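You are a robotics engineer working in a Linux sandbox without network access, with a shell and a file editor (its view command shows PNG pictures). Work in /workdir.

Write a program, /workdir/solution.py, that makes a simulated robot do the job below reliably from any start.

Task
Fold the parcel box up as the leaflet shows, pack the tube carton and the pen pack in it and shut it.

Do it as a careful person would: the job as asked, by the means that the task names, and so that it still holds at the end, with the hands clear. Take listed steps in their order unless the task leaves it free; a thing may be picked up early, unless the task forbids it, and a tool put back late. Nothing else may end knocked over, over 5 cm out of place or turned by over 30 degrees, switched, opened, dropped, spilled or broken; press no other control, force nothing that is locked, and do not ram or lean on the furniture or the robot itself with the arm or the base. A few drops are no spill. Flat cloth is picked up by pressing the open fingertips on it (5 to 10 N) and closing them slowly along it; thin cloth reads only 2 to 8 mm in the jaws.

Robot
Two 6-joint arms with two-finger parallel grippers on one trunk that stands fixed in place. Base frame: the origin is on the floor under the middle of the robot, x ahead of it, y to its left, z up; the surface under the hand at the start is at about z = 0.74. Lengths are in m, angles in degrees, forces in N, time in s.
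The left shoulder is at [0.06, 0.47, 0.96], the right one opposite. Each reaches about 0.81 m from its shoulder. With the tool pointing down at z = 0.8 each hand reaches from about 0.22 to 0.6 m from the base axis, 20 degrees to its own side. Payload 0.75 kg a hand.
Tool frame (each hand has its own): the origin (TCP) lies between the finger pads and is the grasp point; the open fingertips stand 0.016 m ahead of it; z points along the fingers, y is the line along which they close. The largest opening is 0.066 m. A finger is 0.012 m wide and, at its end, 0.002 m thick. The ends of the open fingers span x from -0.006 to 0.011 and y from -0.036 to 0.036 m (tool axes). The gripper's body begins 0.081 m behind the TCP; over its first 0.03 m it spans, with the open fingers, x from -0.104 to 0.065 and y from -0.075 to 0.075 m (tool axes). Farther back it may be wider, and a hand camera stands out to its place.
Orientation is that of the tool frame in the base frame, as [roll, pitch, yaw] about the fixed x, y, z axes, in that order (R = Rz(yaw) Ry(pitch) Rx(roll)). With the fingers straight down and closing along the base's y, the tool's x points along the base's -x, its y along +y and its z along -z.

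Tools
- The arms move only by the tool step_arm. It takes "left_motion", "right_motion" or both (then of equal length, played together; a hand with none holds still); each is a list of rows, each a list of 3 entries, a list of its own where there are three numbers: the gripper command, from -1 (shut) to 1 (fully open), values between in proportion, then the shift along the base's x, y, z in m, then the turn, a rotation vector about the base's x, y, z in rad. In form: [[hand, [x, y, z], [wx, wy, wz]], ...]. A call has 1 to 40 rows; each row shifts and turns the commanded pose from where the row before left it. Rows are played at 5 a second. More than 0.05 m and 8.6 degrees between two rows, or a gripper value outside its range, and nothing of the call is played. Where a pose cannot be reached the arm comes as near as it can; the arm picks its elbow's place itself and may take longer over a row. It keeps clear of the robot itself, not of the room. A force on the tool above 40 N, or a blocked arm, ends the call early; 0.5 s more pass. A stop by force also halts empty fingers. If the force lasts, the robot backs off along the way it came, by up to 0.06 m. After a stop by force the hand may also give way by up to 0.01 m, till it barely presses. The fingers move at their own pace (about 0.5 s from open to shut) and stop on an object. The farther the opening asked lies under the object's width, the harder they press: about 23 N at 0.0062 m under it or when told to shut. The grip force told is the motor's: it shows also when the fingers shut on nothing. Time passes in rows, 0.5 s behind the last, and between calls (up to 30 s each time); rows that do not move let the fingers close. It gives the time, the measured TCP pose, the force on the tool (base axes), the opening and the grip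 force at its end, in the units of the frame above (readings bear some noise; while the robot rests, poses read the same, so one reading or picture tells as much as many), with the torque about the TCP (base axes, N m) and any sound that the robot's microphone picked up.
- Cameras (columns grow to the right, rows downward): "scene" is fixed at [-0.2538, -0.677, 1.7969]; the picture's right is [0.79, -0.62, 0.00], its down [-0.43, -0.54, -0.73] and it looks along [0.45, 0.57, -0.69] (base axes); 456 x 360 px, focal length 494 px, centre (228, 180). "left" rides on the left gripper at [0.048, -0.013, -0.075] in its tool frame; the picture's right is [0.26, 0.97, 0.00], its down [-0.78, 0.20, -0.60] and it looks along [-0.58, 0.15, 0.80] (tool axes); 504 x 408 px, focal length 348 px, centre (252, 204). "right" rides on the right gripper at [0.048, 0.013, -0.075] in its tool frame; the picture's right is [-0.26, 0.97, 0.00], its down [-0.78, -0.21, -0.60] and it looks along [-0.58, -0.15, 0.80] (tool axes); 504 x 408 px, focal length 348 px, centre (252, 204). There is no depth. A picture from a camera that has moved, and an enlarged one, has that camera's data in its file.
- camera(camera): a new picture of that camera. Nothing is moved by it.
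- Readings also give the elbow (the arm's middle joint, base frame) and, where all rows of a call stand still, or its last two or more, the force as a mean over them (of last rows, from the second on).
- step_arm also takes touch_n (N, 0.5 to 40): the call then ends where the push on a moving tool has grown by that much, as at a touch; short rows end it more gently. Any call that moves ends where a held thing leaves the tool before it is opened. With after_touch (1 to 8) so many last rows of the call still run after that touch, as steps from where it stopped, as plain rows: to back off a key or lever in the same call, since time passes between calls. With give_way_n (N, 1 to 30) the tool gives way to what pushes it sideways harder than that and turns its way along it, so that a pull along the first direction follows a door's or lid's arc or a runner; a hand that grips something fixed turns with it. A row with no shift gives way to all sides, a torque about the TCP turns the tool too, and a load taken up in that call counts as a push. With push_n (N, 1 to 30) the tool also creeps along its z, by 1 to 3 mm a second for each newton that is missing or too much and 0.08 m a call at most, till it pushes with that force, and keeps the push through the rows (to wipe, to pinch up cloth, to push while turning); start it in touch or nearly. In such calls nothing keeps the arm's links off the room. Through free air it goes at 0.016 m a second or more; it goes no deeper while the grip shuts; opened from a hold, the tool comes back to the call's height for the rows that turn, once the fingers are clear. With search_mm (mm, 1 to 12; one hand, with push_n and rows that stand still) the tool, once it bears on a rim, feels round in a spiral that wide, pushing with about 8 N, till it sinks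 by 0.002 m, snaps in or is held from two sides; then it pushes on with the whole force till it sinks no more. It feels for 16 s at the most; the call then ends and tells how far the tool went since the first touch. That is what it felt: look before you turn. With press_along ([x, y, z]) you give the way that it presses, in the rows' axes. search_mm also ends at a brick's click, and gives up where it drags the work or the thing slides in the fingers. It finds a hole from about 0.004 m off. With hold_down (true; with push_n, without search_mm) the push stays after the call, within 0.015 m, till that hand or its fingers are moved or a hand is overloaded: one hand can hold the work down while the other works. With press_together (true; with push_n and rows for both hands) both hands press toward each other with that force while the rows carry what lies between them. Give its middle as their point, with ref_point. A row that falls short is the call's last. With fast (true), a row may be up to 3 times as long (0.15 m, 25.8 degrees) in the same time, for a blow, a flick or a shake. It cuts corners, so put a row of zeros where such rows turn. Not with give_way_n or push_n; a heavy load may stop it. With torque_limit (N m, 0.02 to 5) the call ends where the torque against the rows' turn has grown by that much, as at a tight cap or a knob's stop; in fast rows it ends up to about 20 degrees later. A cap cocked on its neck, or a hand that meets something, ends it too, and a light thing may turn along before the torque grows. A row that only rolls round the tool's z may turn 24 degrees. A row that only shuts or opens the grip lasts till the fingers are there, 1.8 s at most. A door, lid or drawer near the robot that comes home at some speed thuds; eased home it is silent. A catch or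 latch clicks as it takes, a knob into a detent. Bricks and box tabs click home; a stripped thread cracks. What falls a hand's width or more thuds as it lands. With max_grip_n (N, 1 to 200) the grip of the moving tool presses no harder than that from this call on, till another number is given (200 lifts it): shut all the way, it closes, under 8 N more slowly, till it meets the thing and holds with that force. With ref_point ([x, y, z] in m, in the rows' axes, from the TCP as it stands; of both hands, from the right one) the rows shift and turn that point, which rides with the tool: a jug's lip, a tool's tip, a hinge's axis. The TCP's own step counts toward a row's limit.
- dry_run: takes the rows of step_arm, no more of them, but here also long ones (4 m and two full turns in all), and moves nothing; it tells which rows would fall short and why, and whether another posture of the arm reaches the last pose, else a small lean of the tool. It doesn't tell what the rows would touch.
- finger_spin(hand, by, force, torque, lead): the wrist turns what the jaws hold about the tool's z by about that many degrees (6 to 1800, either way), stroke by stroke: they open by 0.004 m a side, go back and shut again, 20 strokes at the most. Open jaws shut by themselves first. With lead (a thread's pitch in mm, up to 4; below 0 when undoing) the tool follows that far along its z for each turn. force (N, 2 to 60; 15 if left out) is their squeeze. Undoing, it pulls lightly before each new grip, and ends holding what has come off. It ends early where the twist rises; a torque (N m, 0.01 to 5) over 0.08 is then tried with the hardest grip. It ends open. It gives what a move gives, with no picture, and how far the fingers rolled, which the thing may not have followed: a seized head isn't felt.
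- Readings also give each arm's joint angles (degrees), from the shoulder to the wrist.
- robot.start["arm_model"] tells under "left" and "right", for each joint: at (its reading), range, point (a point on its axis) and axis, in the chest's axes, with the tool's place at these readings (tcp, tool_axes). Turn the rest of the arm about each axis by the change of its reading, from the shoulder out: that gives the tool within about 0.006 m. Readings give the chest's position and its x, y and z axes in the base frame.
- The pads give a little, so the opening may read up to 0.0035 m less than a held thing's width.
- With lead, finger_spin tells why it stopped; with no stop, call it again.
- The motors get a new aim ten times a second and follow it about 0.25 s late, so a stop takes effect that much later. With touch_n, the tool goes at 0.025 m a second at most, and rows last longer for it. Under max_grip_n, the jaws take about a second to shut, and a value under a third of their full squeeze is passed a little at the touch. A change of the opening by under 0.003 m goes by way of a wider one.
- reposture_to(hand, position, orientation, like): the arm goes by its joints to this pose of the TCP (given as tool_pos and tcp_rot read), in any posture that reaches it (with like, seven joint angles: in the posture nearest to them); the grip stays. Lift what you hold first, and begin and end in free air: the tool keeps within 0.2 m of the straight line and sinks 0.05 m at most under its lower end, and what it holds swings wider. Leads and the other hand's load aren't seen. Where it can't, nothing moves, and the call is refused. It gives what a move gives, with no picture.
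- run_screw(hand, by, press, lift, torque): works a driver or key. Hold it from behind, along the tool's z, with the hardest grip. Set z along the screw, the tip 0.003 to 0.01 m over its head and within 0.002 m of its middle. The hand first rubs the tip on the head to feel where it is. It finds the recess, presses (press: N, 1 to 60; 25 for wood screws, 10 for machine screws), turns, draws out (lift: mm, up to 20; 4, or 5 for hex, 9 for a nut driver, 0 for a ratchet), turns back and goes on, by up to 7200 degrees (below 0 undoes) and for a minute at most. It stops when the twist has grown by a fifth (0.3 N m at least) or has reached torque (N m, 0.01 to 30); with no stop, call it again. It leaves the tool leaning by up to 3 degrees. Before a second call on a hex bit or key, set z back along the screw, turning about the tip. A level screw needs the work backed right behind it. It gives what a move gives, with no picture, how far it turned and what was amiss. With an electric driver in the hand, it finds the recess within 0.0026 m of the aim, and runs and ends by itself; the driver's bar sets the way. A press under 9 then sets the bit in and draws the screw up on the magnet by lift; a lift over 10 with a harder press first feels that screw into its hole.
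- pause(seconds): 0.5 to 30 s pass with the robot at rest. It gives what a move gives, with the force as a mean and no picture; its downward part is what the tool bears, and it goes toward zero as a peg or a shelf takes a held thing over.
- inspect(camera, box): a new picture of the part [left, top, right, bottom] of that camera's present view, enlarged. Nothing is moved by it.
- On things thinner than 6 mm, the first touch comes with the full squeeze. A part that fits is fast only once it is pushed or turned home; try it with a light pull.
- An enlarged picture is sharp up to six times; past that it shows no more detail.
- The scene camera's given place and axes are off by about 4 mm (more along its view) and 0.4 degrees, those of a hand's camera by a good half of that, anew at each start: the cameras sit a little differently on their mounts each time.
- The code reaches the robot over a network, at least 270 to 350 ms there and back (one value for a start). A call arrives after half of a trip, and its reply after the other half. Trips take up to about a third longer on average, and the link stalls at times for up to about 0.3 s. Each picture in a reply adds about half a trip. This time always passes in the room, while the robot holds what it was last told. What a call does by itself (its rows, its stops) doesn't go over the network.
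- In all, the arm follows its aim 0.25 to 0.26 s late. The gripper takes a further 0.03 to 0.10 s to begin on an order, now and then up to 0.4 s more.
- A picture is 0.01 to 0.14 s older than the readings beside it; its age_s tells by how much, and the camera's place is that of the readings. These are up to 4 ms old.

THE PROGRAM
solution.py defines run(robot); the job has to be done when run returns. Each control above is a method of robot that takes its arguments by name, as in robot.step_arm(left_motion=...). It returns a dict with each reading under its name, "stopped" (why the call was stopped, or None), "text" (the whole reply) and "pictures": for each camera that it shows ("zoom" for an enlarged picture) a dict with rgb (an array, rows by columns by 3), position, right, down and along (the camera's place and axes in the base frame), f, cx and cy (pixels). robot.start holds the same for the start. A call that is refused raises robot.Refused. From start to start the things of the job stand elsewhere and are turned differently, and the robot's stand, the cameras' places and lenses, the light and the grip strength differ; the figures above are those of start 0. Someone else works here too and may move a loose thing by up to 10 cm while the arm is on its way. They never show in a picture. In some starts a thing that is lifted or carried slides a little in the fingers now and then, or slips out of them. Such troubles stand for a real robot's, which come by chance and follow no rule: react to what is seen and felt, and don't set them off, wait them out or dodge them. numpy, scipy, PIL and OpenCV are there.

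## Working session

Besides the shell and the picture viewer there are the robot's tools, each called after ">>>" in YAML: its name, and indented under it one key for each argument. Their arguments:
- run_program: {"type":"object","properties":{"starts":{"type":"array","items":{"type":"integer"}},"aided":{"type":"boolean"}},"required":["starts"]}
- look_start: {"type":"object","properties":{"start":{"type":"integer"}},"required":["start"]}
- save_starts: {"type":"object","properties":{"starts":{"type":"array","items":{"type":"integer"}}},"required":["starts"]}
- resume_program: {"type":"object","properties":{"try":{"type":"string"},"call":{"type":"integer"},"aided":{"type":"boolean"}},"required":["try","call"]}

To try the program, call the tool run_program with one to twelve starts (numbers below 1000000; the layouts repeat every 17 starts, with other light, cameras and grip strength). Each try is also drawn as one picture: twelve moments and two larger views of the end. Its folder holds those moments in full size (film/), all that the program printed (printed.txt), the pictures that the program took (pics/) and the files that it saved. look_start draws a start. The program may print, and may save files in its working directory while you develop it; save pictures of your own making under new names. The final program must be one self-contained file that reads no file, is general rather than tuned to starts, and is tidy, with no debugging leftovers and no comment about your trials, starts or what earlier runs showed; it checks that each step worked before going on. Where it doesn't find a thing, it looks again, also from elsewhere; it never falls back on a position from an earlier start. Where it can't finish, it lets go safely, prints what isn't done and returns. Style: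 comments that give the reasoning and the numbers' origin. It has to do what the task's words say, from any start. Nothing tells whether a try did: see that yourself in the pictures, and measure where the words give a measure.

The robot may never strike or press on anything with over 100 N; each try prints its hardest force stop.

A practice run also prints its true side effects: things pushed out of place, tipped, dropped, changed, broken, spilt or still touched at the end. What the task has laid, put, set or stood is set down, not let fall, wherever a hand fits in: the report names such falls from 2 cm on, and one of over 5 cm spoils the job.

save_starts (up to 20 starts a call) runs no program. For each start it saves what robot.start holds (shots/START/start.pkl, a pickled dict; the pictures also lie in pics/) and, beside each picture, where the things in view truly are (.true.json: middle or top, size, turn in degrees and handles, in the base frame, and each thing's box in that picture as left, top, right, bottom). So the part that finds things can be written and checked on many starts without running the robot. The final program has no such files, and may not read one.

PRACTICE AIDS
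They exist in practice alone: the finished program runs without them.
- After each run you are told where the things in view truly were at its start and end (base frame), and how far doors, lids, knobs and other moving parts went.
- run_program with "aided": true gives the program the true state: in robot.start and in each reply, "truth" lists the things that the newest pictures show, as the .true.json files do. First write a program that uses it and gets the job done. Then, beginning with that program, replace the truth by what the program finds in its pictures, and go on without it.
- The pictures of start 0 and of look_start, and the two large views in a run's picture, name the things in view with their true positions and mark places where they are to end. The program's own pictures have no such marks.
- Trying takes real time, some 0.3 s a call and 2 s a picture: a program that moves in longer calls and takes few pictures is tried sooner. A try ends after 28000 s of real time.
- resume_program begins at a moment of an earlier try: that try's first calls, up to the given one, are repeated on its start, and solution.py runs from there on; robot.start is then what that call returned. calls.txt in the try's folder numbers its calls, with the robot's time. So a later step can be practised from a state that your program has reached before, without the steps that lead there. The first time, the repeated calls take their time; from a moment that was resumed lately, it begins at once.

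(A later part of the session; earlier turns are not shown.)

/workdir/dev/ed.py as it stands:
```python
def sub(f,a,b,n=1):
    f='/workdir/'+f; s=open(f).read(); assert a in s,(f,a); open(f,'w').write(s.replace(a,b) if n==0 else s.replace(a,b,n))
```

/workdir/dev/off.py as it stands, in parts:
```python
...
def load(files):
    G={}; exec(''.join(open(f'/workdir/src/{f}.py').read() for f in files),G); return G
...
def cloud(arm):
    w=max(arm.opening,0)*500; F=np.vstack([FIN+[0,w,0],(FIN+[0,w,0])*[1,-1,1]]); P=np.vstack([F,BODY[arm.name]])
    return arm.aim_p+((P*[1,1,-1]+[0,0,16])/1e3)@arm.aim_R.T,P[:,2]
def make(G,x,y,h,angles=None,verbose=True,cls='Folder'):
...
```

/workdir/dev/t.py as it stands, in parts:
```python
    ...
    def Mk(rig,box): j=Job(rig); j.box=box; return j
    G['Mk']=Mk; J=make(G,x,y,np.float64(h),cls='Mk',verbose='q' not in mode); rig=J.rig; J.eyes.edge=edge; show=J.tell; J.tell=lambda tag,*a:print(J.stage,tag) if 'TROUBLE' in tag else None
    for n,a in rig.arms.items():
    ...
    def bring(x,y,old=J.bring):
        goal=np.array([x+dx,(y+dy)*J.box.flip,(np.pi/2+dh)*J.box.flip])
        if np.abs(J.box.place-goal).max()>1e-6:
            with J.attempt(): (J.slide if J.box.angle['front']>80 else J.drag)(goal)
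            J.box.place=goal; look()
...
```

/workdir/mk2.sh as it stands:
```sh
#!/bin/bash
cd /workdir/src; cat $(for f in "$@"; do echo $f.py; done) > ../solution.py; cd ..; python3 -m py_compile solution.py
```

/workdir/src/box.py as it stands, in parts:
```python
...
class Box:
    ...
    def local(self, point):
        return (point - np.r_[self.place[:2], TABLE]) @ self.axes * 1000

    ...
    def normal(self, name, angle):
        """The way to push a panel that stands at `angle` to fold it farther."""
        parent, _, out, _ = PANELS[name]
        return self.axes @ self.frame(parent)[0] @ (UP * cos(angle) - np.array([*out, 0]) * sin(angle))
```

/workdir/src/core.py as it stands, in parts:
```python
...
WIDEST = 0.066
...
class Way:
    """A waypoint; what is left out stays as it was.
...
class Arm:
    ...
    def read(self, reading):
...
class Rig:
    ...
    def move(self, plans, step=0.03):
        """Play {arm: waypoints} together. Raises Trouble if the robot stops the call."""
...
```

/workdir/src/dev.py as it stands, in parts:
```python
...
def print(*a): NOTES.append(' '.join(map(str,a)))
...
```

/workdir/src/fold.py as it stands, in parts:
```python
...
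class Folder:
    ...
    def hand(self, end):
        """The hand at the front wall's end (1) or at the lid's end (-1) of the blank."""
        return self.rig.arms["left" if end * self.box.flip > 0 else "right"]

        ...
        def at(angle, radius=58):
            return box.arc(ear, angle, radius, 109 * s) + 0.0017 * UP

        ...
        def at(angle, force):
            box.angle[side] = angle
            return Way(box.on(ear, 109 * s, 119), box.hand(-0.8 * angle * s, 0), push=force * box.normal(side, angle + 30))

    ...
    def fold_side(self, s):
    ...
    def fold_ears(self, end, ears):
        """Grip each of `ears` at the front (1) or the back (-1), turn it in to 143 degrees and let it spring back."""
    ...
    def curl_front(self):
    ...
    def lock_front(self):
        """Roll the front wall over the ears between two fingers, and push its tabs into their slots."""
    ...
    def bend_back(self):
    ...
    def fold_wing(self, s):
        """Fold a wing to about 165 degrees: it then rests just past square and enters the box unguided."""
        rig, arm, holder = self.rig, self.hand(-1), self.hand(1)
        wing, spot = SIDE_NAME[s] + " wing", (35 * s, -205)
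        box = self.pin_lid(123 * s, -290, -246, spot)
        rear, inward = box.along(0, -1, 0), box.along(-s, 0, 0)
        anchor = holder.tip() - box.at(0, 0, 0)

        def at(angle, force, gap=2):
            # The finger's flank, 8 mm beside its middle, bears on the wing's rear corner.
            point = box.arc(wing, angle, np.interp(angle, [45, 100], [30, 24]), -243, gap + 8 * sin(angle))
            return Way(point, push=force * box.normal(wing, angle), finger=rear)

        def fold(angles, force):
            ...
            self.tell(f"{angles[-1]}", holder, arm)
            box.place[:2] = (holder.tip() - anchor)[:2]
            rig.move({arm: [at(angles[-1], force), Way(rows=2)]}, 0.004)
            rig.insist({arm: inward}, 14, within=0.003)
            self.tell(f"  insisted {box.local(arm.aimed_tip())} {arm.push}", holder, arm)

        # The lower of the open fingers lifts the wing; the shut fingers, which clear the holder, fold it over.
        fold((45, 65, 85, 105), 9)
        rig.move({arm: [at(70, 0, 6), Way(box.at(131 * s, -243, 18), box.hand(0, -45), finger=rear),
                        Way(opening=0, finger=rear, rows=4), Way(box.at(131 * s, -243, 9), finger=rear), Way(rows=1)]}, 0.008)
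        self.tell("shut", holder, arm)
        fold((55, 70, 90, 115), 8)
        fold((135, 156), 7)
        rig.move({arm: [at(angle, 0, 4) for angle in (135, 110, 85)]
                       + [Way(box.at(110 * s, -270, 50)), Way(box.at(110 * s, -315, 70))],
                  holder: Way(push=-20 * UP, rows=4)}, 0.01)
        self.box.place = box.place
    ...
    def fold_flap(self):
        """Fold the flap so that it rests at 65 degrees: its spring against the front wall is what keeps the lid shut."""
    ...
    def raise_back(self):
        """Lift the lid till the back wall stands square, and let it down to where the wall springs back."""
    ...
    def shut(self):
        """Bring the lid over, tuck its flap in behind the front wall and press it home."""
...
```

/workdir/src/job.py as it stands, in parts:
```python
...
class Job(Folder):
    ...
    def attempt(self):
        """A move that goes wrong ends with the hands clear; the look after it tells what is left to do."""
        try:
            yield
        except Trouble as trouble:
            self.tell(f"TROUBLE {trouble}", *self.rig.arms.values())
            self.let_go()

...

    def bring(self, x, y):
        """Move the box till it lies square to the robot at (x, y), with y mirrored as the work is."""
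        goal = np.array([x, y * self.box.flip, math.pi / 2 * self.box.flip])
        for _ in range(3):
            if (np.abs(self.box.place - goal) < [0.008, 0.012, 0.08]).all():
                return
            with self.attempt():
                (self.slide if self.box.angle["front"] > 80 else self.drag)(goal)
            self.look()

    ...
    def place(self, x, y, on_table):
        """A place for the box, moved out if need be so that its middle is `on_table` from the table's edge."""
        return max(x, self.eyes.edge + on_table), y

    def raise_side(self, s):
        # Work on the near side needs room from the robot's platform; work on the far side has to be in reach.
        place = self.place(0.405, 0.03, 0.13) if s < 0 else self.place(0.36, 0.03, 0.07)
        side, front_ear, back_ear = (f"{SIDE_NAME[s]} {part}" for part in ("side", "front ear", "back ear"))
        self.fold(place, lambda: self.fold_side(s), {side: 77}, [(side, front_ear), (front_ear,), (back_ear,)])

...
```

```bash
cd /workdir/dev; sed -i "s/J.tell=lambda tag,\*a:print(J.stage,tag) if 'TROUBLE' in tag else None/J.tell=lambda tag,*a:print(J.stage,tag) if 'TROUBLE' in tag else show('     '+tag[:10]) if 't' in mode else None/" t.py; python3 t.py "[(.424,.027,82,.25,0,0,0)]" t | cut -c1-200 | sed -n '/locking th top/,$p'; grep -n "def fold_tuck" -A48 ../src_v64/fold.py
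```

```text
locking th top   t=432 gap=21 low=24 reach=0.559 qm=6 q4=32 plat=114 {}
     hook up     t=459 gap=36 low=24 reach=0.574 qm=11 q4=27 plat=114 {'L inner': (0, 0)}
     hooked      t=472 gap=58 low=13 reach=0.448 qm=33 q4=35 plat=114 {'L inner': (0, 0)}
     88/112      t=483 gap=23 low=24 reach=0.458 qm=33 q4=30 plat=114 {'L inner': (0, 8), 'L front': (0, 0), 'L top': (3, 12)}
     pinched     t=494 gap=16 low=24 reach=0.492 qm=23 q4=27 plat=114 {'L front': (0, 0), 'L top': (0, 28), 'L inner': (0, 32)}
     let go      t=510 gap=73 low=61 reach=0.492 qm=25 q4=57 plat=114 {'L front': (0, 0), 'L top': (0, 32), 'L inner': (0, 4)}
locking th front t=510 gap=999 low=999 reach=0.000 qm=999 q4=999 plat=999 {}
     seated      t=525 gap=74 low=113 reach=0.525 qm=34 q4=33 plat=80 {'L front': (5, 0), 'L top': (3, 0), 'L inner': (4, 0), 'L near front ear': (5, 0)}
     seated      t=532 gap=261 low=115 reach=0.507 qm=28 q4=53 plat=80 {'L front': (5, 0), 'L top': (3, 0), 'L inner': (4, 0), 'L near front ear': (5, 0), 'L far front ear': (5, 0)}
folding th       t=543 gap=256 low=88 reach=0.511 qm=28 q4=46 plat=116 {'L front': (0, 4), 'L top': (0, 24), 'L inner': (0, 4), 'L far front ear': (5, 0)}
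     bent        t=579 gap=115 low=26 reach=0.496 qm=29 q4=41 plat=159 {'L front': (0, 4), 'L top': (0, 24), 'L inner': (0, 4)}
folding th back  t=584 gap=117 low=37 reach=0.466 qm=29 q4=43 plat=159 {}
     flat        t=604 gap=27 low=26 reach=0.528 qm=17 q4=39 plat=36 {'R near wing': (2, 32), 'L lid': (0, 12)}
     105         t=607 gap=13 low=28 reach=0.525 qm=17 q4=39 plat=39 {'L lid': (0, 12), 'R near wing': (0, 0), 'R flap': (1, 48), 'R lid': (0, 8)}
       insisted  t=609 gap=13 low=44 reach=0.346 qm=37 q4=39 plat=68 {'L lid': (0, 12), 'R lid': (0, 0), 'R flap': (3, 32), 'R near wing': (0, 0)}
     shut        t=612 gap=14 low=20 reach=0.342 qm=36 q4=28 plat=28 {'L lid': (0, 12), 'R lid': (0, 20), 'R flap': (1, 52), 'R near wing': (0, 24)}
     115         t=616 gap=26 low=21 reach=0.525 qm=17 q4=32 plat=31 {'L lid': (0, 12), 'R near wing': (0, 0), 'R lid': (0, 0)}
       insisted  t=618 gap=26 low=38 reach=0.351 qm=37 q4=32 plat=73 {'L lid': (0, 12), 'R lid': (1, 0), 'R near wing': (1, 0)}
     156         t=620 gap=22 low=28 reach=0.525 qm=17 q4=32 plat=76 {'L lid': (0, 12), 'R lid': (0, 12), 'R near wing': (0, 0), 'R flap': (0, 36)}
       insisted  t=622 gap=22 low=28 reach=0.367 qm=33 q4=33 plat=91 {'L lid': (0, 12), 'R lid': (0, 12), 'R flap': (0, 36), 'R near wing': (6, 28)}
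folding th near wing t=628 gap=24 low=32 reach=0.525 qm=17 q4=32 plat=52 {'L lid': (0, 4), 'R lid': (0, 0), 'R flap': (3, 32), 'R near wing': (0, 0)}
folding th       t=646 gap=87 low=88 reach=0.551 qm=23 q4=36 plat=79 {'L front': (0, 4), 'L top': (0, 24), 'L inner': (0, 4), 'L far front ear': (0, 8)}
     flat        t=664 gap=28 low=26 reach=0.543 qm=14 q4=43 plat=149 {'R far wing': (2, 32), 'L lid': (0, 12)}
     105         t=668 gap=2 low=28 reach=0.541 qm=14 q4=43 plat=149 {'L lid': (0, 12), 'R far wing': (0, 0), 'R flap': (1, 48), 'R lid': (0, 8)}
       insisted  t=669 gap=3 low=44 reach=0.456 qm=25 q4=45 plat=149 {'L lid': (0, 12), 'R lid': (0, 0), 'R flap': (3, 32), 'R far wing': (0, 0)}
     shut        t=673 gap=5 low=20 reach=0.503 qm=17 q4=43 plat=149 {'L lid': (0, 12), 'R lid': (0, 20), 'R flap': (1, 52), 'R far wing': (0, 24)}
     115         t=677 gap=26 low=21 reach=0.541 qm=14 q4=40 plat=149 {'L lid': (0, 12), 'R far wing': (0, 0), 'R lid': (0, 0)}
       insisted  t=678 gap=26 low=38 reach=0.454 qm=25 q4=40 plat=149 {'L lid': (0, 12), 'R lid': (1, 0), 'R far wing': (1, 0)}
     156         t=681 gap=22 low=28 reach=0.541 qm=14 q4=38 plat=149 {'L lid': (0, 12), 'R lid': (0, 12), 'R far wing': (0, 0), 'R flap': (0, 36)}
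       insisted  t=682 gap=22 low=28 reach=0.439 qm=26 q4=38 plat=149 {'L lid': (0, 12), 'R lid': (0, 12), 'R flap': (0, 36), 'R far wing': (6, 28)}
folding th far wing t=688 gap=24 low=32 reach=0.541 qm=14 q4=39 plat=149 {'L lid': (0, 4), 'R lid': (0, 0), 'R flap': (3, 32), 'R far wing': (0, 0)}
     flat        t=707 gap=52 low=26 reach=0.565 qm=18 q4=38 plat=114 {'L lid': (0, 12)}
     85          t=711 gap=28 low=27 reach=0.359 qm=34 q4=44 plat=114 {'L lid': (0, 12), 'R flap': (0, 12)}
     over        t=719 gap=34 low=25 reach=0.370 qm=34 q4=35 plat=114 {'L lid': (0, 12), 'R flap': (0, 32), 'R lid': (0, 4)}
folding th flap  t=725 gap=50 low=32 reach=0.520 qm=18 q4=36 plat=114 {'L lid': (0, 4), 'R lid': (0, 0), 'R flap': (0, 0)}
folding th       t=744 gap=76 low=88 reach=0.545 qm=24 q4=40 plat=116 {'L front': (0, 4), 'L top': (0, 24), 'L inner': (0, 4)}
     back up     t=773 gap=75 low=27 reach=0.521 qm=26 q4=32 plat=42 {'L top': (3, 44), 'L inner': (4, 44), 'L near side': (0, 0), 'R lid': (0, 0)}
folding th back  t=782 gap=82 low=42 reach=0.466 qm=26 q4=34 plat=42 {'L top': (3, 44), 'L inner': (4, 44), 'L near side': (0, 0), 'R flap': (0, 32), 'R lid': (0, 16)}
     picked pen  t=805 gap=326 low=69 reach=0.425 qm=41 q4=33 plat=90 {}
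     carried pe  t=822 gap=371 low=72 reach=0.585 qm=8 q4=38 plat=144 {}
packing          t=825 gap=385 low=72 reach=0.577 qm=8 q4=71 plat=144 {}
     in box 1.0  t=831 gap=256 low=158 reach=0.585 qm=16 q4=69 plat=168 {}
     picked tub  t=849 gap=348 low=69 reach=0.420 qm=44 q4=33 plat=140 {}
     carried tu  t=864 gap=390 low=72 reach=0.532 qm=19 q4=37 plat=144 {}
packing          t=867 gap=392 low=72 reach=0.531 qm=19 q4=60 plat=144 {'L top': (5, 44), 'L inner': (4, 40)}
     in box 1.0  t=873 gap=319 low=158 reach=0.562 qm=27 q4=69 plat=167 {}
     49          t=897 gap=78 low=42 reach=0.484 qm=26 q4=32 plat=42 {'L top': (3, 44), 'L inner': (4, 44), 'L near side': (0, 0), 'R lid': (0, 0)}
     taken       t=913 gap=29 low=42 reach=0.493 qm=26 q4=34 plat=42 {'L top': (3, 44), 'L inner': (4, 44), 'L near side': (0, 0), 'R lid': (0, 20), 'L flap': (2, 0), 'L lid': (5, 0)}
     flap in     t=921 gap=43 low=49 reach=0.487 qm=29 q4=34 plat=144 {'L lid': (2, 0), 'L flap': (0, 12), 'R back': (0, 0), 'R lid': (2, 8)}
     80          t=924 gap=113 low=49 reach=0.445 qm=37 q4=38 plat=144 {'L lid': (0, 0), 'L flap': (0, 12), 'R back': (0, 0), 'R lid': (2, 8)}
     eased       t=927 gap=92 low=49 reach=0.477 qm=34 q4=40 plat=144 {'L lid': (0, 0), 'L flap': (0, 0), 'R back': (0, 0), 'R lid': (2, 8)}
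     home        t=938 gap=92 low=49 reach=0.476 qm=32 q4=50 plat=144 {'L lid': (0, 20), 'R back': (0, 0), 'R lid': (2, 8), 'L flap': (5, 0)}
     top off     t=940 gap=96 low=49 reach=0.476 qm=32 q4=50 plat=144 {'L lid': (0, 4), 'R back': (0, 0), 'R lid': (2, 8)}
     back off    t=942 gap=100 low=49 reach=0.430 qm=30 q4=34 plat=144 {'R back': (0, 0), 'R lid': (2, 8)}
shutting t back,lid t=942 gap=999 low=999 reach=0.000 qm=999 q4=999 plat=999 {}
park             t=955 gap=133 low=91 reach=0.508 qm=38 q4=37 plat=151 {}
335:    def fold_tuck(self, name, s):
336-        """Fold a wing (s = 1 or -1) or the flap (s = 0) of the hovering lid well past square."""
337-        box, rig = self.box, self.rig
338-        arm, holder = self.hand(-1), self.hand(1)
339-        out, hold = box.along(0, -1, 0), (20 * s, -205)
340-        outside, under, along = ((121 * s, -290), (121 * s, -246), -243) if s else ((0, -335), (0, -302), 0)
341-
342-        def at(angle, radius, gap, force, lean=None):
343-            return Way(box.arc(name, angle, radius, along, gap), lean and box.hand(0, -lean, (-1, 0)),
344-                       push=force * box.normal(name, angle), finger=out)
345-
346-        rig.travel({arm: Way(box.at(*outside, 9), box.hand(0, -54, (-1, 0)), WIDEST, finger=out),
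347-                    holder: Way(box.on("lid", *hold, 15), box.hand(0, 25, (-1, 0)), 0)}, 0.1, within=0.002)
348-        rig.move({arm: Way(box.at(*under, 9), finger=out)}, 0.01)
349-        rest, above = {part: box.angle[part] for part in ("back", "lid")}, holder.aimed_tip()
350-        box.angle.update(back=0, lid=0)
351-        rig.move({holder: [Way(box.at(*hold, CARD + 5)), Way(push=-18 * UP), Way(rows=2)]}, 0.005)
352-        self.tell("flat", holder, arm)
353-        gap = 8 if s else 0
354-        rig.move({arm: [at(angle, 23, gap, 7) for angle in (45, 65, 85)] + [Way(rows=2)]}, 0.003)
355-        self.tell("85", holder, arm)
356-        rig.move({arm: [at(60, 25, gap + 6, 0), at(30, 45, 6, 0), at(30, 50, 6, 0, 45), Way(opening=0, finger=out, rows=4), Way(rows=2)]}, 0.008)
357-        self.tell("shut", holder, arm)
358-        rig.move({arm: [at(40, 25, 3 + gap, 0)] + [at(angle, 23, 2 + gap * sin(angle), 7) for angle in (60, 80, 100, 120 if s else 132)]}, 0.004)
359-        self.tell("120", holder, arm)
360-        if s:
361-            rig.move({arm: [at(angle, 25, 2 + gap * sin(angle), 7) for angle in (140, 156)] + [Way(rows=2)]}, 0.004)
362-            rig.pause(5)
363-        self.tell("over", holder, arm)
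364-        rig.move({arm: [at(angle, 26, 4 + gap * sin(angle), 0) for angle in ((135, 110, 85) if s else (110, 85, 60))]
365-                       + [Way(box.at(110 * s, -270 if s else -305, 50)), Way(box.at(110 * s, -315, 70))]}, 0.01)
366-        rig.move({holder: [Way(push=NO_PUSH), Way(above)]}, 0.01)
367-        box.angle.update(rest)
368-        box.angle[name] = 100 if s else 68
369-        self.tell("up", holder, arm)
370-
371-    def steady(self):
372-        """Grip the near wall at its front end, with the hand leaning out of the lid's way."""
373-        box, rig = self.box, self.rig
374-        holder = self.hand(1)
375-        rig.travel({holder: Way(box.at(-91.3, 27, 35), box.hand(0, 49, (0, 1)), 0.04)}, 0.09, within=0.002)
376-        rig.move({holder: [Way(opening=0, rows=1), Way(rows=3), Way(push=-10 * UP), Way(rows=2)]})
377-        self.tell("steady", holder)
378-
379-    def unsteady(self):
380-        box = self.box
381-        self.rig.move({self.hand(1): [Way(push=NO_PUSH), Way(opening=0.025, rows=1), Way(rows=2), Way(box.at(-91.3, 120, 100))]}, 0.015)
382-
383-    def raise_back(self):
```

```bash
cd /workdir; python3 - <<'E'
import sys; sys.path.insert(0,'dev')
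from ed import sub
sub('src/fold.py','(35 * s, -205)','(35 * s, -195)')
E
cd dev; python3 t.py "[(.424,.027,82,.25,0,0,0)]" t | cut -c1-100 | grep " 105"; python3 t.py "[(.424,.027,82,.25,.008,.012,.08),(.424,.027,82,.25,.008,.012,-.08),(.424,.027,82,.25,-.008,-.012,.08),(.424,.027,82,.25,-.008,-.012,-.08),(.424,.027,82,.25,.008,-.012,.08),(.424,.027,82,.25,.008,-.012,-.08),(.424,.027,82,.25,-.008,.012,.08),(.424,.027,82,.25,-.008,.012,-.08),(.454,.127,80,.3,0,0,0),(.454,.127,80,.3,.008,.012,.08),(.454,.127,80,.3,.008,.012,-.08),(.454,.127,80,.3,.008,-.012,.08),(.454,.127,80,.3,.008,-.012,-.08),(.41,-.077,-60,.2,0,0,0),(.41,-.077,-60,.2,.008,.012,.08),(.41,-.077,-60,.2,.008,.012,-.08)]" q2
```

```text
     105         t=607 gap=17 low=28 reach=0.517 qm=18 q4=38 plat=39 {'L lid': (0, 12), 'R near wing
     105         t=667 gap=2 low=28 reach=0.533 qm=16 q4=42 plat=149 {'L lid': (0, 12), 'R far wing'
0.424 0.027 82 0.25 0.008 0.012 0.08
0.424 0.027 82 0.25 0.008 0.012 -0.08
0.424 0.027 82 0.25 -0.008 -0.012 0.08
0.424 0.027 82 0.25 -0.008 -0.012 -0.08
raising the far side TROUBLE the left hand cannot reach [0.473 0.068 0.768]
0.424 0.027 82 0.25 0.008 -0.012 0.08
0.424 0.027 82 0.25 0.008 -0.012 -0.08
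raising the near side TROUBLE the left hand cannot reach [0.366 0.102 0.788]
raising the far side TROUBLE the left hand cannot reach [0.489 0.068 0.768]
0.424 0.027 82 0.25 -0.008 0.012 0.08
0.424 0.027 82 0.25 -0.008 0.012 -0.08
0.454 0.127 80 0.3 0 0 0
raising the near side TROUBLE the left hand cannot reach [0.377 0.11  0.788]
0.454 0.127 80 0.3 0.008 0.012 0.08
TROUBLE packing the pen pack does not lie in the box
0.454 0.127 80 0.3 0.008 0.012 -0.08
raising the near side TROUBLE the left hand cannot reach [0.391 0.126 0.788]
raising the far side TROUBLE the left hand cannot reach [0.499 0.092 0.768]
TROUBLE packing the pen pack does not lie in the box
0.454 0.127 80 0.3 0.008 -0.012 0.08
raising the near side TROUBLE the left hand cannot reach [0.379 0.093 0.788]
0.454 0.127 80 0.3 0.008 -0.012 -0.08
raising the near side TROUBLE the left hand cannot reach [0.387 0.102 0.79 ]
raising the far side TROUBLE the left hand cannot reach [0.487 0.078 0.785]
0.41 -0.077 -60 0.2 0 0 0
0.41 -0.077 -60 0.2 0.008 0.012 0.08
0.41 -0.077 -60 0.2 0.008 0.012 -0.08
```

```bash
cd /workdir/dev; cat > fz.py <<'E'
"""feasible y-interval per stage, x and heading error"""
import sys; sys.path.insert(0,'/workdir/dev')
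from off import *
G=load(['core','box','sight','calib','fold','job'])
S0={}; S1={'near side':87}; S2={**S1,'far side':85}; S3={**S2,**{f'{a} {b} ear':83 for a in('near','far') for b in('front','back')}}; S4={**S3,'top':52}; S5={**S3,'front':90,'top':90,'inner':90}; S6={**S5,'back':8}; S7={**S6,'near wing':98,'far wing':98,'flap':66}; S8={**S7,'back':38,'lid':8}
ST={'near':(S0,lambda J:J.fold_side(-1),(.39,.405,.42,.435)),'far':(S1,lambda J:J.fold_side(1),(.345,.36,.375)),
'fe':(S2,lambda J:J.fold_ears(1,['near front ear','far front ear']),(.345,.36,.375)),'be':(S2,lambda J:J.fold_ears(-1,['near back ear','far back ear']),(.345,.36,.375)),
'curl':(S3,lambda J:J.curl_front(),(.345,.36,.375)),'lock':(S4,lambda J:J.lock_front(),(.345,.36,.375)),
'bend':(S5,lambda J:J.bend_back(),(.395,.415)),'nw':(S6,lambda J:J.fold_wing(-1),(.395,.415)),'fw':(S6,lambda J:J.fold_wing(1),(.35,.38)),'fl':(S6,lambda J:J.fold_flap(),(.35,.38)),
'raise':(S7,lambda J:J.raise_back(),(.38,.42)),'shut':(S8,lambda J:J.shut(),(.38,.42))}
inv=G['inverse']; W={}
def inverse(name,p,R):
    q=inv(name,p,R)
    if q is not None and W.get('on'):
        W['r']=max(W['r'],np.linalg.norm(p-R[:,2]*G['WRIST_TO_TCP']-G['SHOULDER'][name]))
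    return q
G['inverse']=inverse
def ok(st,x,y,dh):
    def Mk(rig,box): j=G['Job'](rig); j.box=box; return j
    G['Mk']=Mk; J=make(G,x,y,90+np.degrees(dh),ST[st][0],verbose=False,cls='Mk'); J.rig.clicks=0; W.update(on=1,r=0)
    try: ST[st][1](J); return '#' if W['r']<.586 else '+' if W['r']<.596 else '~'
    except G['Trouble'] as e: return 'l' if 'left' in str(e) else 'r'
    finally: W['on']=0
for st in sys.argv[1].split(','):
    ys=np.arange(.0,.101,.01)+(.11 if st in('bend','nw','fw','fl') else 0)
    print(st,'y from',ys[0],'step .01; dh -.08 | 0 | .08')
    for x in ST[st][2]: print(f'  {x:.3f}',' | '.join(''.join(ok(st,x,y,dh) for y in ys) for dh in(-.08,0,.08)),flush=True)
E
(time python3 fz.py near,fe,curl,bend,fw,raise > /tmp/a.txt) 2>&1 | grep real & python3 fz.py far,be,lock,nw,fl,shut > /tmp/b.txt; wait; cat /tmp/a.txt /tmp/b.txt
```

```text
real	0m20.974s
near y from 0.0 step .01; dh -.08 | 0 | .08
  0.390 l########## | ########### | ###########
  0.405 ll+######## | l########## | ###########
  0.420 llll####### | lll######## | l#########r
  0.435 llllll##### | lllll####rr | lll#####rrr
fe y from 0.0 step .01; dh -.08 | 0 | .08
  0.345 ########### | ########### | ###########
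  0.360 ########### | ########### | ###########
  0.375 ########### | ########### | ###########
curl y from 0.0 step .01; dh -.08 | 0 | .08
  0.345 #######rrrr | #######rrrr | #######rrrr
  0.360 ######rrrrr | ######rrrrr | ######rrrrr
  0.375 ######rrrrr | #####rrrrrr | #####rrrrrr
bend y from 0.11 step .01; dh -.08 | 0 | .08
  0.395 ########### | ########### | ###########
  0.415 ########### | ########### | ###########
fw y from 0.11 step .01; dh -.08 | 0 | .08
  0.350 ########### | ########### | ###########
  0.380 ########### | ########### | +##########
raise y from 0.0 step .01; dh -.08 | 0 | .08
  0.380 ########### | ########### | ###########
  0.420 ########### | ########### | ###########
far y from 0.0 step .01; dh -.08 | 0 | .08
  0.345 ll+######## | ++######### | ###########
  0.360 lll++###### | ll+######## | ++#########
  0.375 lllll++#### | lll~+###### | ll+########
be y from 0.0 step .01; dh -.08 | 0 | .08
  0.345 ########++r | #######++rr | ######++rrr
  0.360 #######+~rr | ######+~rrr | #####+~rrrr
  0.375 ######+~rrr | #####+rrrrr | ####+rrrrrr
lock y from 0.0 step .01; dh -.08 | 0 | .08
  0.345 ########### | ########### | ###########
  0.360 ########### | ########### | ###########
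  0.375 ########### | ########### | ###########
nw y from 0.11 step .01; dh -.08 | 0 | .08
  0.395 ########### | ########### | ###########
  0.415 ########### | ########### | ###########
fl y from 0.11 step .01; dh -.08 | 0 | .08
  0.350 ########### | ########### | ###########
  0.380 ########### | ########### | ###########
shut y from 0.0 step .01; dh -.08 | 0 | .08
  0.380 ########### | ########### | ###########
  0.420 ########### | ########### | ###########
```

```bash
cd /workdir/dev; python3 - <<'E'
from off import *
G=load(['core','box','sight','calib','fold','job'])
A={'near side':87,'far side':87,'front':90,'top':90,'inner':90,'back':8}
def Mk(rig,box): j=G['Job'](rig); j.box=box; return j
G['Mk']=Mk
for s in (1,-1):
  J=make(G,.36 if s>0 else .405,.16,90,A,verbose=False,cls='Mk')
  def tell(tag,*a):
    C=[cloud(a) for a in J.rig.arms.values()]; d,i=cKDTree(C[0][0]).query(C[1][0]); j=d.argmin()
    L,R=J.rig.arms.values(); print(s,tag[:8],round(d[j]*1e3),'L',((C[0][0][i[j]]-L.aim_p)@L.aim_R*1e3).round(),'R',((C[1][0][j]-R.aim_p)@R.aim_R*1e3).round(),J.box.local(C[1][0][j]).round())
  J.tell=tell; J.fold_wing(s)
E
```

```text
1 flat 32 L [-37. -77. -76.] R [ 23.  59. -44.] [ 100. -240.  119.]
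1 105 2 L [-37. -77. -76.] R [ 18.  55. -28.] [  73. -227.  124.]
1   insist 2 L [-37. -77. -76.] R [ 18.  55. -28.] [  73. -227.  124.]
1 shut 48 L [-37. -77. -76.] R [ 20.  77. -76.] [ 111. -254.  129.]
1 115 35 L [-37. -77. -83.] R [ 13.  77. -76.] [  73. -254.  147.]
1   insist 35 L [-37. -77. -83.] R [ 13.  77. -76.] [  73. -254.  147.]
1 156 31 L [-37. -77. -76.] R [ -1.  77. -76.] [  69. -254.  137.]
1   insist 31 L [-37. -77. -76.] R [ -1.  77. -76.] [  69. -254.  137.]
-1 flat 35 L [ 66. -33. -71.] R [-12.  46.  -8.] [-111. -219.   87.]
-1 105 17 L [ 20. -77. -76.] R [-20.  56. -32.] [ -72. -229.  128.]
-1   insist 17 L [ 20. -77. -76.] R [-20.  56. -32.] [ -72. -229.  128.]
-1 shut 48 L [ 20. -77. -76.] R [-37.  77. -76.] [ -94. -254.  129.]
-1 115 35 L [ 13. -77. -83.] R [-37.  77. -76.] [ -49. -254.  147.]
-1   insist 35 L [ 13. -77. -83.] R [-37.  77. -76.] [ -49. -254.  147.]
-1 156 31 L [  6. -77. -76.] R [-30.  77. -76.] [ -38. -254.  137.]
-1   insist 31 L [  6. -77. -76.] R [-30.  77. -76.] [ -38. -254.  137.]
```

```bash
cd /workdir; python3 - <<'E'
import sys; sys.path.insert(0,'dev')
from ed import sub
f='src/fold.py'
sub(f,'(35 * s, -195)','(35 * s, -202)')
sub(f,'''            return Way(point, push=force * box.normal(wing, angle), finger=rear)
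''','''            # As the hand rises, its upper finger closes in, away from the holder.
            opening = min(arm.opening, np.interp(angle, [45, 105], [WIDEST, 0.042]))
            return Way(point, opening=opening, push=force * box.normal(wing, angle), finger=rear)
''')
sub(f,'''Way(box.at(131 * s, -243, 18), box.hand(0, -45), finger=rear),''','''Way(box.at(131 * s, -243, 20), box.hand(0, -45), finger=rear),''')
f='src/job.py'
sub(f,'''    def bring(self, x, y):''','''    def bring(self, x, y, slack=1.0):''')
sub(f,'< [0.008, 0.012, 0.08]).all()','< slack * np.array([0.008, 0.01, 0.08])).all()')
sub(f,'''        for _ in range(3):
            self.bring(*place)
            with self.attempt():
                move()''','''        for slack in 1, 0.6, 0.6:
            self.bring(*place, slack)
            with self.attempt():
                move()''')
sub(f,'''self.place(0.405, 0.03, 0.13) if s < 0 else self.place(0.36, 0.03, 0.07)''','''self.place(0.405, 0.06, 0.13) if s < 0 else self.place(0.36, 0.06, 0.07)''')
s=open(f).read().replace('self.place(0.36, 0.03, 0.07)','self.place(0.36, 0.028, 0.07)'); open(f,'w').write(s)
E
cd dev; python3 t.py "[(.424,.027,82,.25,0,0,0)]" t | cut -c1-200 | grep -A4 " 105";  python3 t.py "[(.41,-.077,-60,.2,0,0,0),(.454,.127,80,.295,0,0,0)]" 2v | cut -c1-90
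```

```text
     105         t=626 gap=22 low=28 reach=0.523 qm=17 q4=39 plat=39 {'L lid': (0, 12), 'R near wing': (0, 0), 'R flap': (1, 48), 'R lid': (0, 8)}
       insisted  t=627 gap=23 low=36 reach=0.343 qm=36 q4=40 plat=68 {'L lid': (0, 12), 'R lid': (0, 0), 'R flap': (3, 32), 'R near wing': (0, 0)}
     shut        t=631 gap=28 low=20 reach=0.338 qm=36 q4=29 plat=28 {'L lid': (0, 12), 'R lid': (0, 20), 'R flap': (1, 52), 'R near wing': (0, 24)}
     115         t=635 gap=29 low=21 reach=0.523 qm=17 q4=32 plat=31 {'L lid': (0, 12), 'R near wing': (0, 0), 'R lid': (0, 0)}
       insisted  t=636 gap=29 low=38 reach=0.351 qm=37 q4=32 plat=73 {'L lid': (0, 12), 'R lid': (1, 0), 'R near wing': (1, 0)}
--
     105         t=686 gap=13 low=28 reach=0.538 qm=15 q4=43 plat=149 {'L lid': (0, 12), 'R far wing': (0, 0), 'R flap': (1, 48), 'R lid': (0, 8)}
       insisted  t=688 gap=17 low=36 reach=0.454 qm=24 q4=45 plat=149 {'L lid': (0, 12), 'R lid': (0, 0), 'R flap': (3, 32), 'R far wing': (0, 0)}
     shut        t=691 gap=19 low=20 reach=0.499 qm=17 q4=43 plat=149 {'L lid': (0, 12), 'R lid': (0, 20), 'R flap': (1, 52), 'R far wing': (0, 24)}
     115         t=695 gap=29 low=21 reach=0.538 qm=15 q4=40 plat=149 {'L lid': (0, 12), 'R far wing': (0, 0), 'R lid': (0, 0)}
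       insisted  t=697 gap=29 low=38 reach=0.454 qm=25 q4=40 plat=149 {'L lid': (0, 12), 'R lid': (1, 0), 'R far wing': (1, 0)}
0.41 -0.077 -60 0.2 0 0 0
finding th       t=48 gap=605 low=69 reach=0.399 qm=38 q4=31 plat=93 {}
   look          t=60 gap=302 low=178 reach=0.461 qm=49 q4=51 plat=158 {}
raising th       t=71 gap=86 low=70 reach=0.522 qm=21 q4=45 plat=57 {}
   look          t=82 gap=96 low=119 reach=0.546 qm=27 q4=57 plat=167 {}
raising th near side t=160 gap=18 low=24 reach=0.552 qm=9 q4=26 plat=22 {'R near front ear
   look          t=170 gap=45 low=62 reach=0.556 qm=15 q4=39 plat=112 {}
raising th       t=179 gap=96 low=70 reach=0.515 qm=22 q4=46 plat=114 {}
   look          t=190 gap=96 low=119 reach=0.519 qm=32 q4=52 plat=125 {}
raising th far side t=269 gap=21 low=24 reach=0.566 qm=11 q4=24 plat=84 {'R far front ear'
   look          t=283 gap=53 low=62 reach=0.559 qm=26 q4=26 plat=85 {}
turning in       t=291 gap=96 low=70 reach=0.506 qm=23 q4=42 plat=114 {}
   look          t=302 gap=96 low=119 reach=0.542 qm=28 q4=50 plat=125 {}
turning in near fron t=354 gap=21 low=29 reach=0.524 qm=20 q4=28 plat=22 {'R near front ea
   look          t=365 gap=73 low=66 reach=0.526 qm=32 q4=29 plat=115 {}
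turning in near back t=417 gap=24 low=29 reach=0.564 qm=12 q4=30 plat=22 {'L near back ear
   look          t=429 gap=73 low=66 reach=0.567 qm=26 q4=31 plat=115 {}
locking th top   t=470 gap=12 low=24 reach=0.557 qm=7 q4=32 plat=20 {'L near side': (0, 0)
   look          t=480 gap=36 low=62 reach=0.572 qm=11 q4=34 plat=115 {}
locking th front t=549 gap=16 low=13 reach=0.494 qm=24 q4=27 plat=114 {'R inner': (0, 4), 
   look          t=561 gap=74 low=113 reach=0.527 qm=34 q4=33 plat=132 {}
folding th       t=584 gap=237 low=88 reach=0.513 qm=27 q4=46 plat=80 {'R front': (0, 4), 
   look          t=595 gap=317 low=164 reach=0.497 qm=47 q4=57 plat=181 {}
folding th back  t=626 gap=115 low=26 reach=0.471 qm=29 q4=41 plat=159 {'R front': (0, 4),
   look          t=637 gap=201 low=62 reach=0.504 qm=33 q4=48 plat=161 {}
folding th near wing t=672 gap=22 low=20 reach=0.526 qm=17 q4=29 plat=28 {'L near wing': (
   look          t=683 gap=89 low=107 reach=0.549 qm=24 q4=36 plat=79 {}
folding th       t=692 gap=237 low=88 reach=0.424 qm=38 q4=41 plat=116 {'R front': (0, 4),
   look          t=703 gap=226 low=164 reach=0.468 qm=50 q4=54 plat=150 {}
folding th far wing t=739 gap=13 low=20 reach=0.541 qm=15 q4=38 plat=149 {'L far wing': (0
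   look          t=750 gap=89 low=107 reach=0.563 qm=21 q4=48 plat=157 {}
folding th flap  t=779 gap=28 low=25 reach=0.522 qm=18 q4=35 plat=114 {'R lid': (0, 0), 'L
   look          t=790 gap=76 low=107 reach=0.545 qm=24 q4=40 plat=124 {}
folding th       t=800 gap=146 low=88 reach=0.488 qm=28 q4=41 plat=116 {'R front': (0, 4),
   look          t=810 gap=139 low=164 reach=0.521 qm=36 q4=57 plat=174 {}
folding th back  t=843 gap=75 low=27 reach=0.474 qm=26 q4=32 plat=42 {'R top': (3, 44), 'R
   look          t=853 gap=317 low=132 reach=0.425 qm=41 q4=40 plat=90 {}
packing          t=889 gap=319 low=69 reach=0.585 qm=6 q4=33 plat=140 {}
   look          t=900 gap=286 low=158 reach=0.585 qm=15 q4=61 plat=167 {}
packing          t=932 gap=381 low=69 reach=0.526 qm=20 q4=33 plat=140 {'R top': (5, 44), 
   look          t=943 gap=271 low=158 reach=0.557 qm=28 q4=61 plat=169 {}
shutting t back,lid t=1012 gap=29 low=42 reach=0.493 qm=26 q4=32 plat=42 {'R top': (3, 44)
   look          t=1024 gap=133 low=91 reach=0.508 qm=38 q4=37 plat=151 {}
park             t=1028 gap=381 low=280 reach=0.385 qm=44 q4=62 plat=163 {}
0.454 0.127 80 0.295 0 0 0
finding th       t=48 gap=605 low=69 reach=0.399 qm=38 q4=31 plat=93 {}
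   look          t=59 gap=316 low=178 reach=0.493 qm=48 q4=51 plat=159 {}
raising th       t=69 gap=92 low=70 reach=0.530 qm=19 q4=52 plat=171 {}
   look          t=80 gap=96 low=119 reach=0.559 qm=24 q4=59 plat=186 {}
raising th near side t=158 gap=18 low=24 reach=0.568 qm=6 q4=28 plat=42 {'L near front ear
   look          t=168 gap=45 low=62 reach=0.570 qm=12 q4=42 plat=127 {}
raising th       t=177 gap=96 low=70 reach=0.529 qm=19 q4=46 plat=119 {}
   look          t=188 gap=96 low=119 reach=0.521 qm=32 q4=53 plat=130 {}
raising th far side t=267 gap=21 low=24 reach=0.570 qm=10 q4=24 plat=89 {'L far front ear'
   look          t=281 gap=53 low=62 reach=0.563 qm=26 q4=26 plat=90 {}
turning in       t=290 gap=96 low=70 reach=0.509 qm=22 q4=43 plat=119 {}
   look          t=301 gap=96 low=119 reach=0.545 qm=27 q4=50 plat=130 {}
turning in near fron t=352 gap=21 low=29 reach=0.528 qm=20 q4=28 plat=22 {'L near front ea
   look          t=363 gap=73 low=66 reach=0.530 qm=32 q4=30 plat=120 {}
turning in near back t=415 gap=24 low=29 reach=0.567 qm=12 q4=30 plat=22 {'R near back ear
   look          t=428 gap=73 low=66 reach=0.570 qm=25 q4=31 plat=120 {}
locking th top   t=468 gap=12 low=24 reach=0.560 qm=6 q4=32 plat=23 {'R near side': (0, 0)
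   look          t=479 gap=36 low=62 reach=0.575 qm=11 q4=35 plat=120 {}
locking th front t=547 gap=16 low=13 reach=0.497 qm=23 q4=28 plat=119 {'L inner': (0, 4), 
   look          t=560 gap=74 low=113 reach=0.529 qm=34 q4=34 plat=136 {}
folding th       t=583 gap=236 low=88 reach=0.516 qm=27 q4=46 plat=84 {'L front': (0, 4), 
   look          t=593 gap=317 low=164 reach=0.496 qm=47 q4=57 plat=185 {}
folding th back  t=624 gap=115 low=26 reach=0.471 qm=29 q4=41 plat=159 {'L front': (0, 0),
   look          t=635 gap=201 low=62 reach=0.504 qm=33 q4=48 plat=161 {}
folding th near wing t=671 gap=22 low=20 reach=0.526 qm=17 q4=29 plat=28 {'R near wing': (
   look          t=682 gap=89 low=107 reach=0.549 qm=24 q4=36 plat=79 {}
folding th       t=691 gap=236 low=88 reach=0.424 qm=38 q4=42 plat=121 {'L front': (0, 0),
   look          t=702 gap=225 low=164 reach=0.470 qm=51 q4=54 plat=154 {}
folding th far wing t=738 gap=13 low=20 reach=0.544 qm=14 q4=38 plat=154 {'R far wing': (0
   look          t=749 gap=89 low=107 reach=0.566 qm=20 q4=49 plat=161 {}
folding th flap  t=778 gap=28 low=25 reach=0.525 qm=18 q4=36 plat=119 {'L lid': (0, 4), 'R
   look          t=789 gap=76 low=107 reach=0.548 qm=24 q4=41 plat=128 {}
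folding th       t=799 gap=151 low=88 reach=0.498 qm=27 q4=42 plat=121 {'L front': (0, 4),
   look          t=809 gap=142 low=164 reach=0.530 qm=34 q4=58 plat=185 {}
folding th back  t=842 gap=75 low=27 reach=0.485 qm=29 q4=33 plat=57 {'L top': (3, 44), 'L
   look          t=851 gap=317 low=132 reach=0.437 qm=43 q4=41 plat=98 {}
packing          t=886 gap=378 low=69 reach=0.586 qm=6 q4=33 plat=140 {}
   look          t=897 gap=257 low=158 reach=0.585 qm=14 q4=61 plat=169 {}
packing          t=931 gap=384 low=69 reach=0.541 qm=17 q4=33 plat=140 {'L top': (5, 44), 
   look          t=942 gap=317 low=158 reach=0.571 qm=25 q4=61 plat=167 {}
shutting t back,lid t=1011 gap=29 low=42 reach=0.503 qm=26 q4=33 plat=57 {'L top': (3, 44)
   look          t=1022 gap=133 low=91 reach=0.518 qm=37 q4=38 plat=166 {}
park             t=1027 gap=384 low=280 reach=0.395 qm=44 q4=63 plat=163 {}
```

```bash
cd /workdir; ./mk2.sh core box sight calib fold job dev x1; python3 -m pyflakes solution.py 2>/dev/null | head
```

```text
(no output)
```

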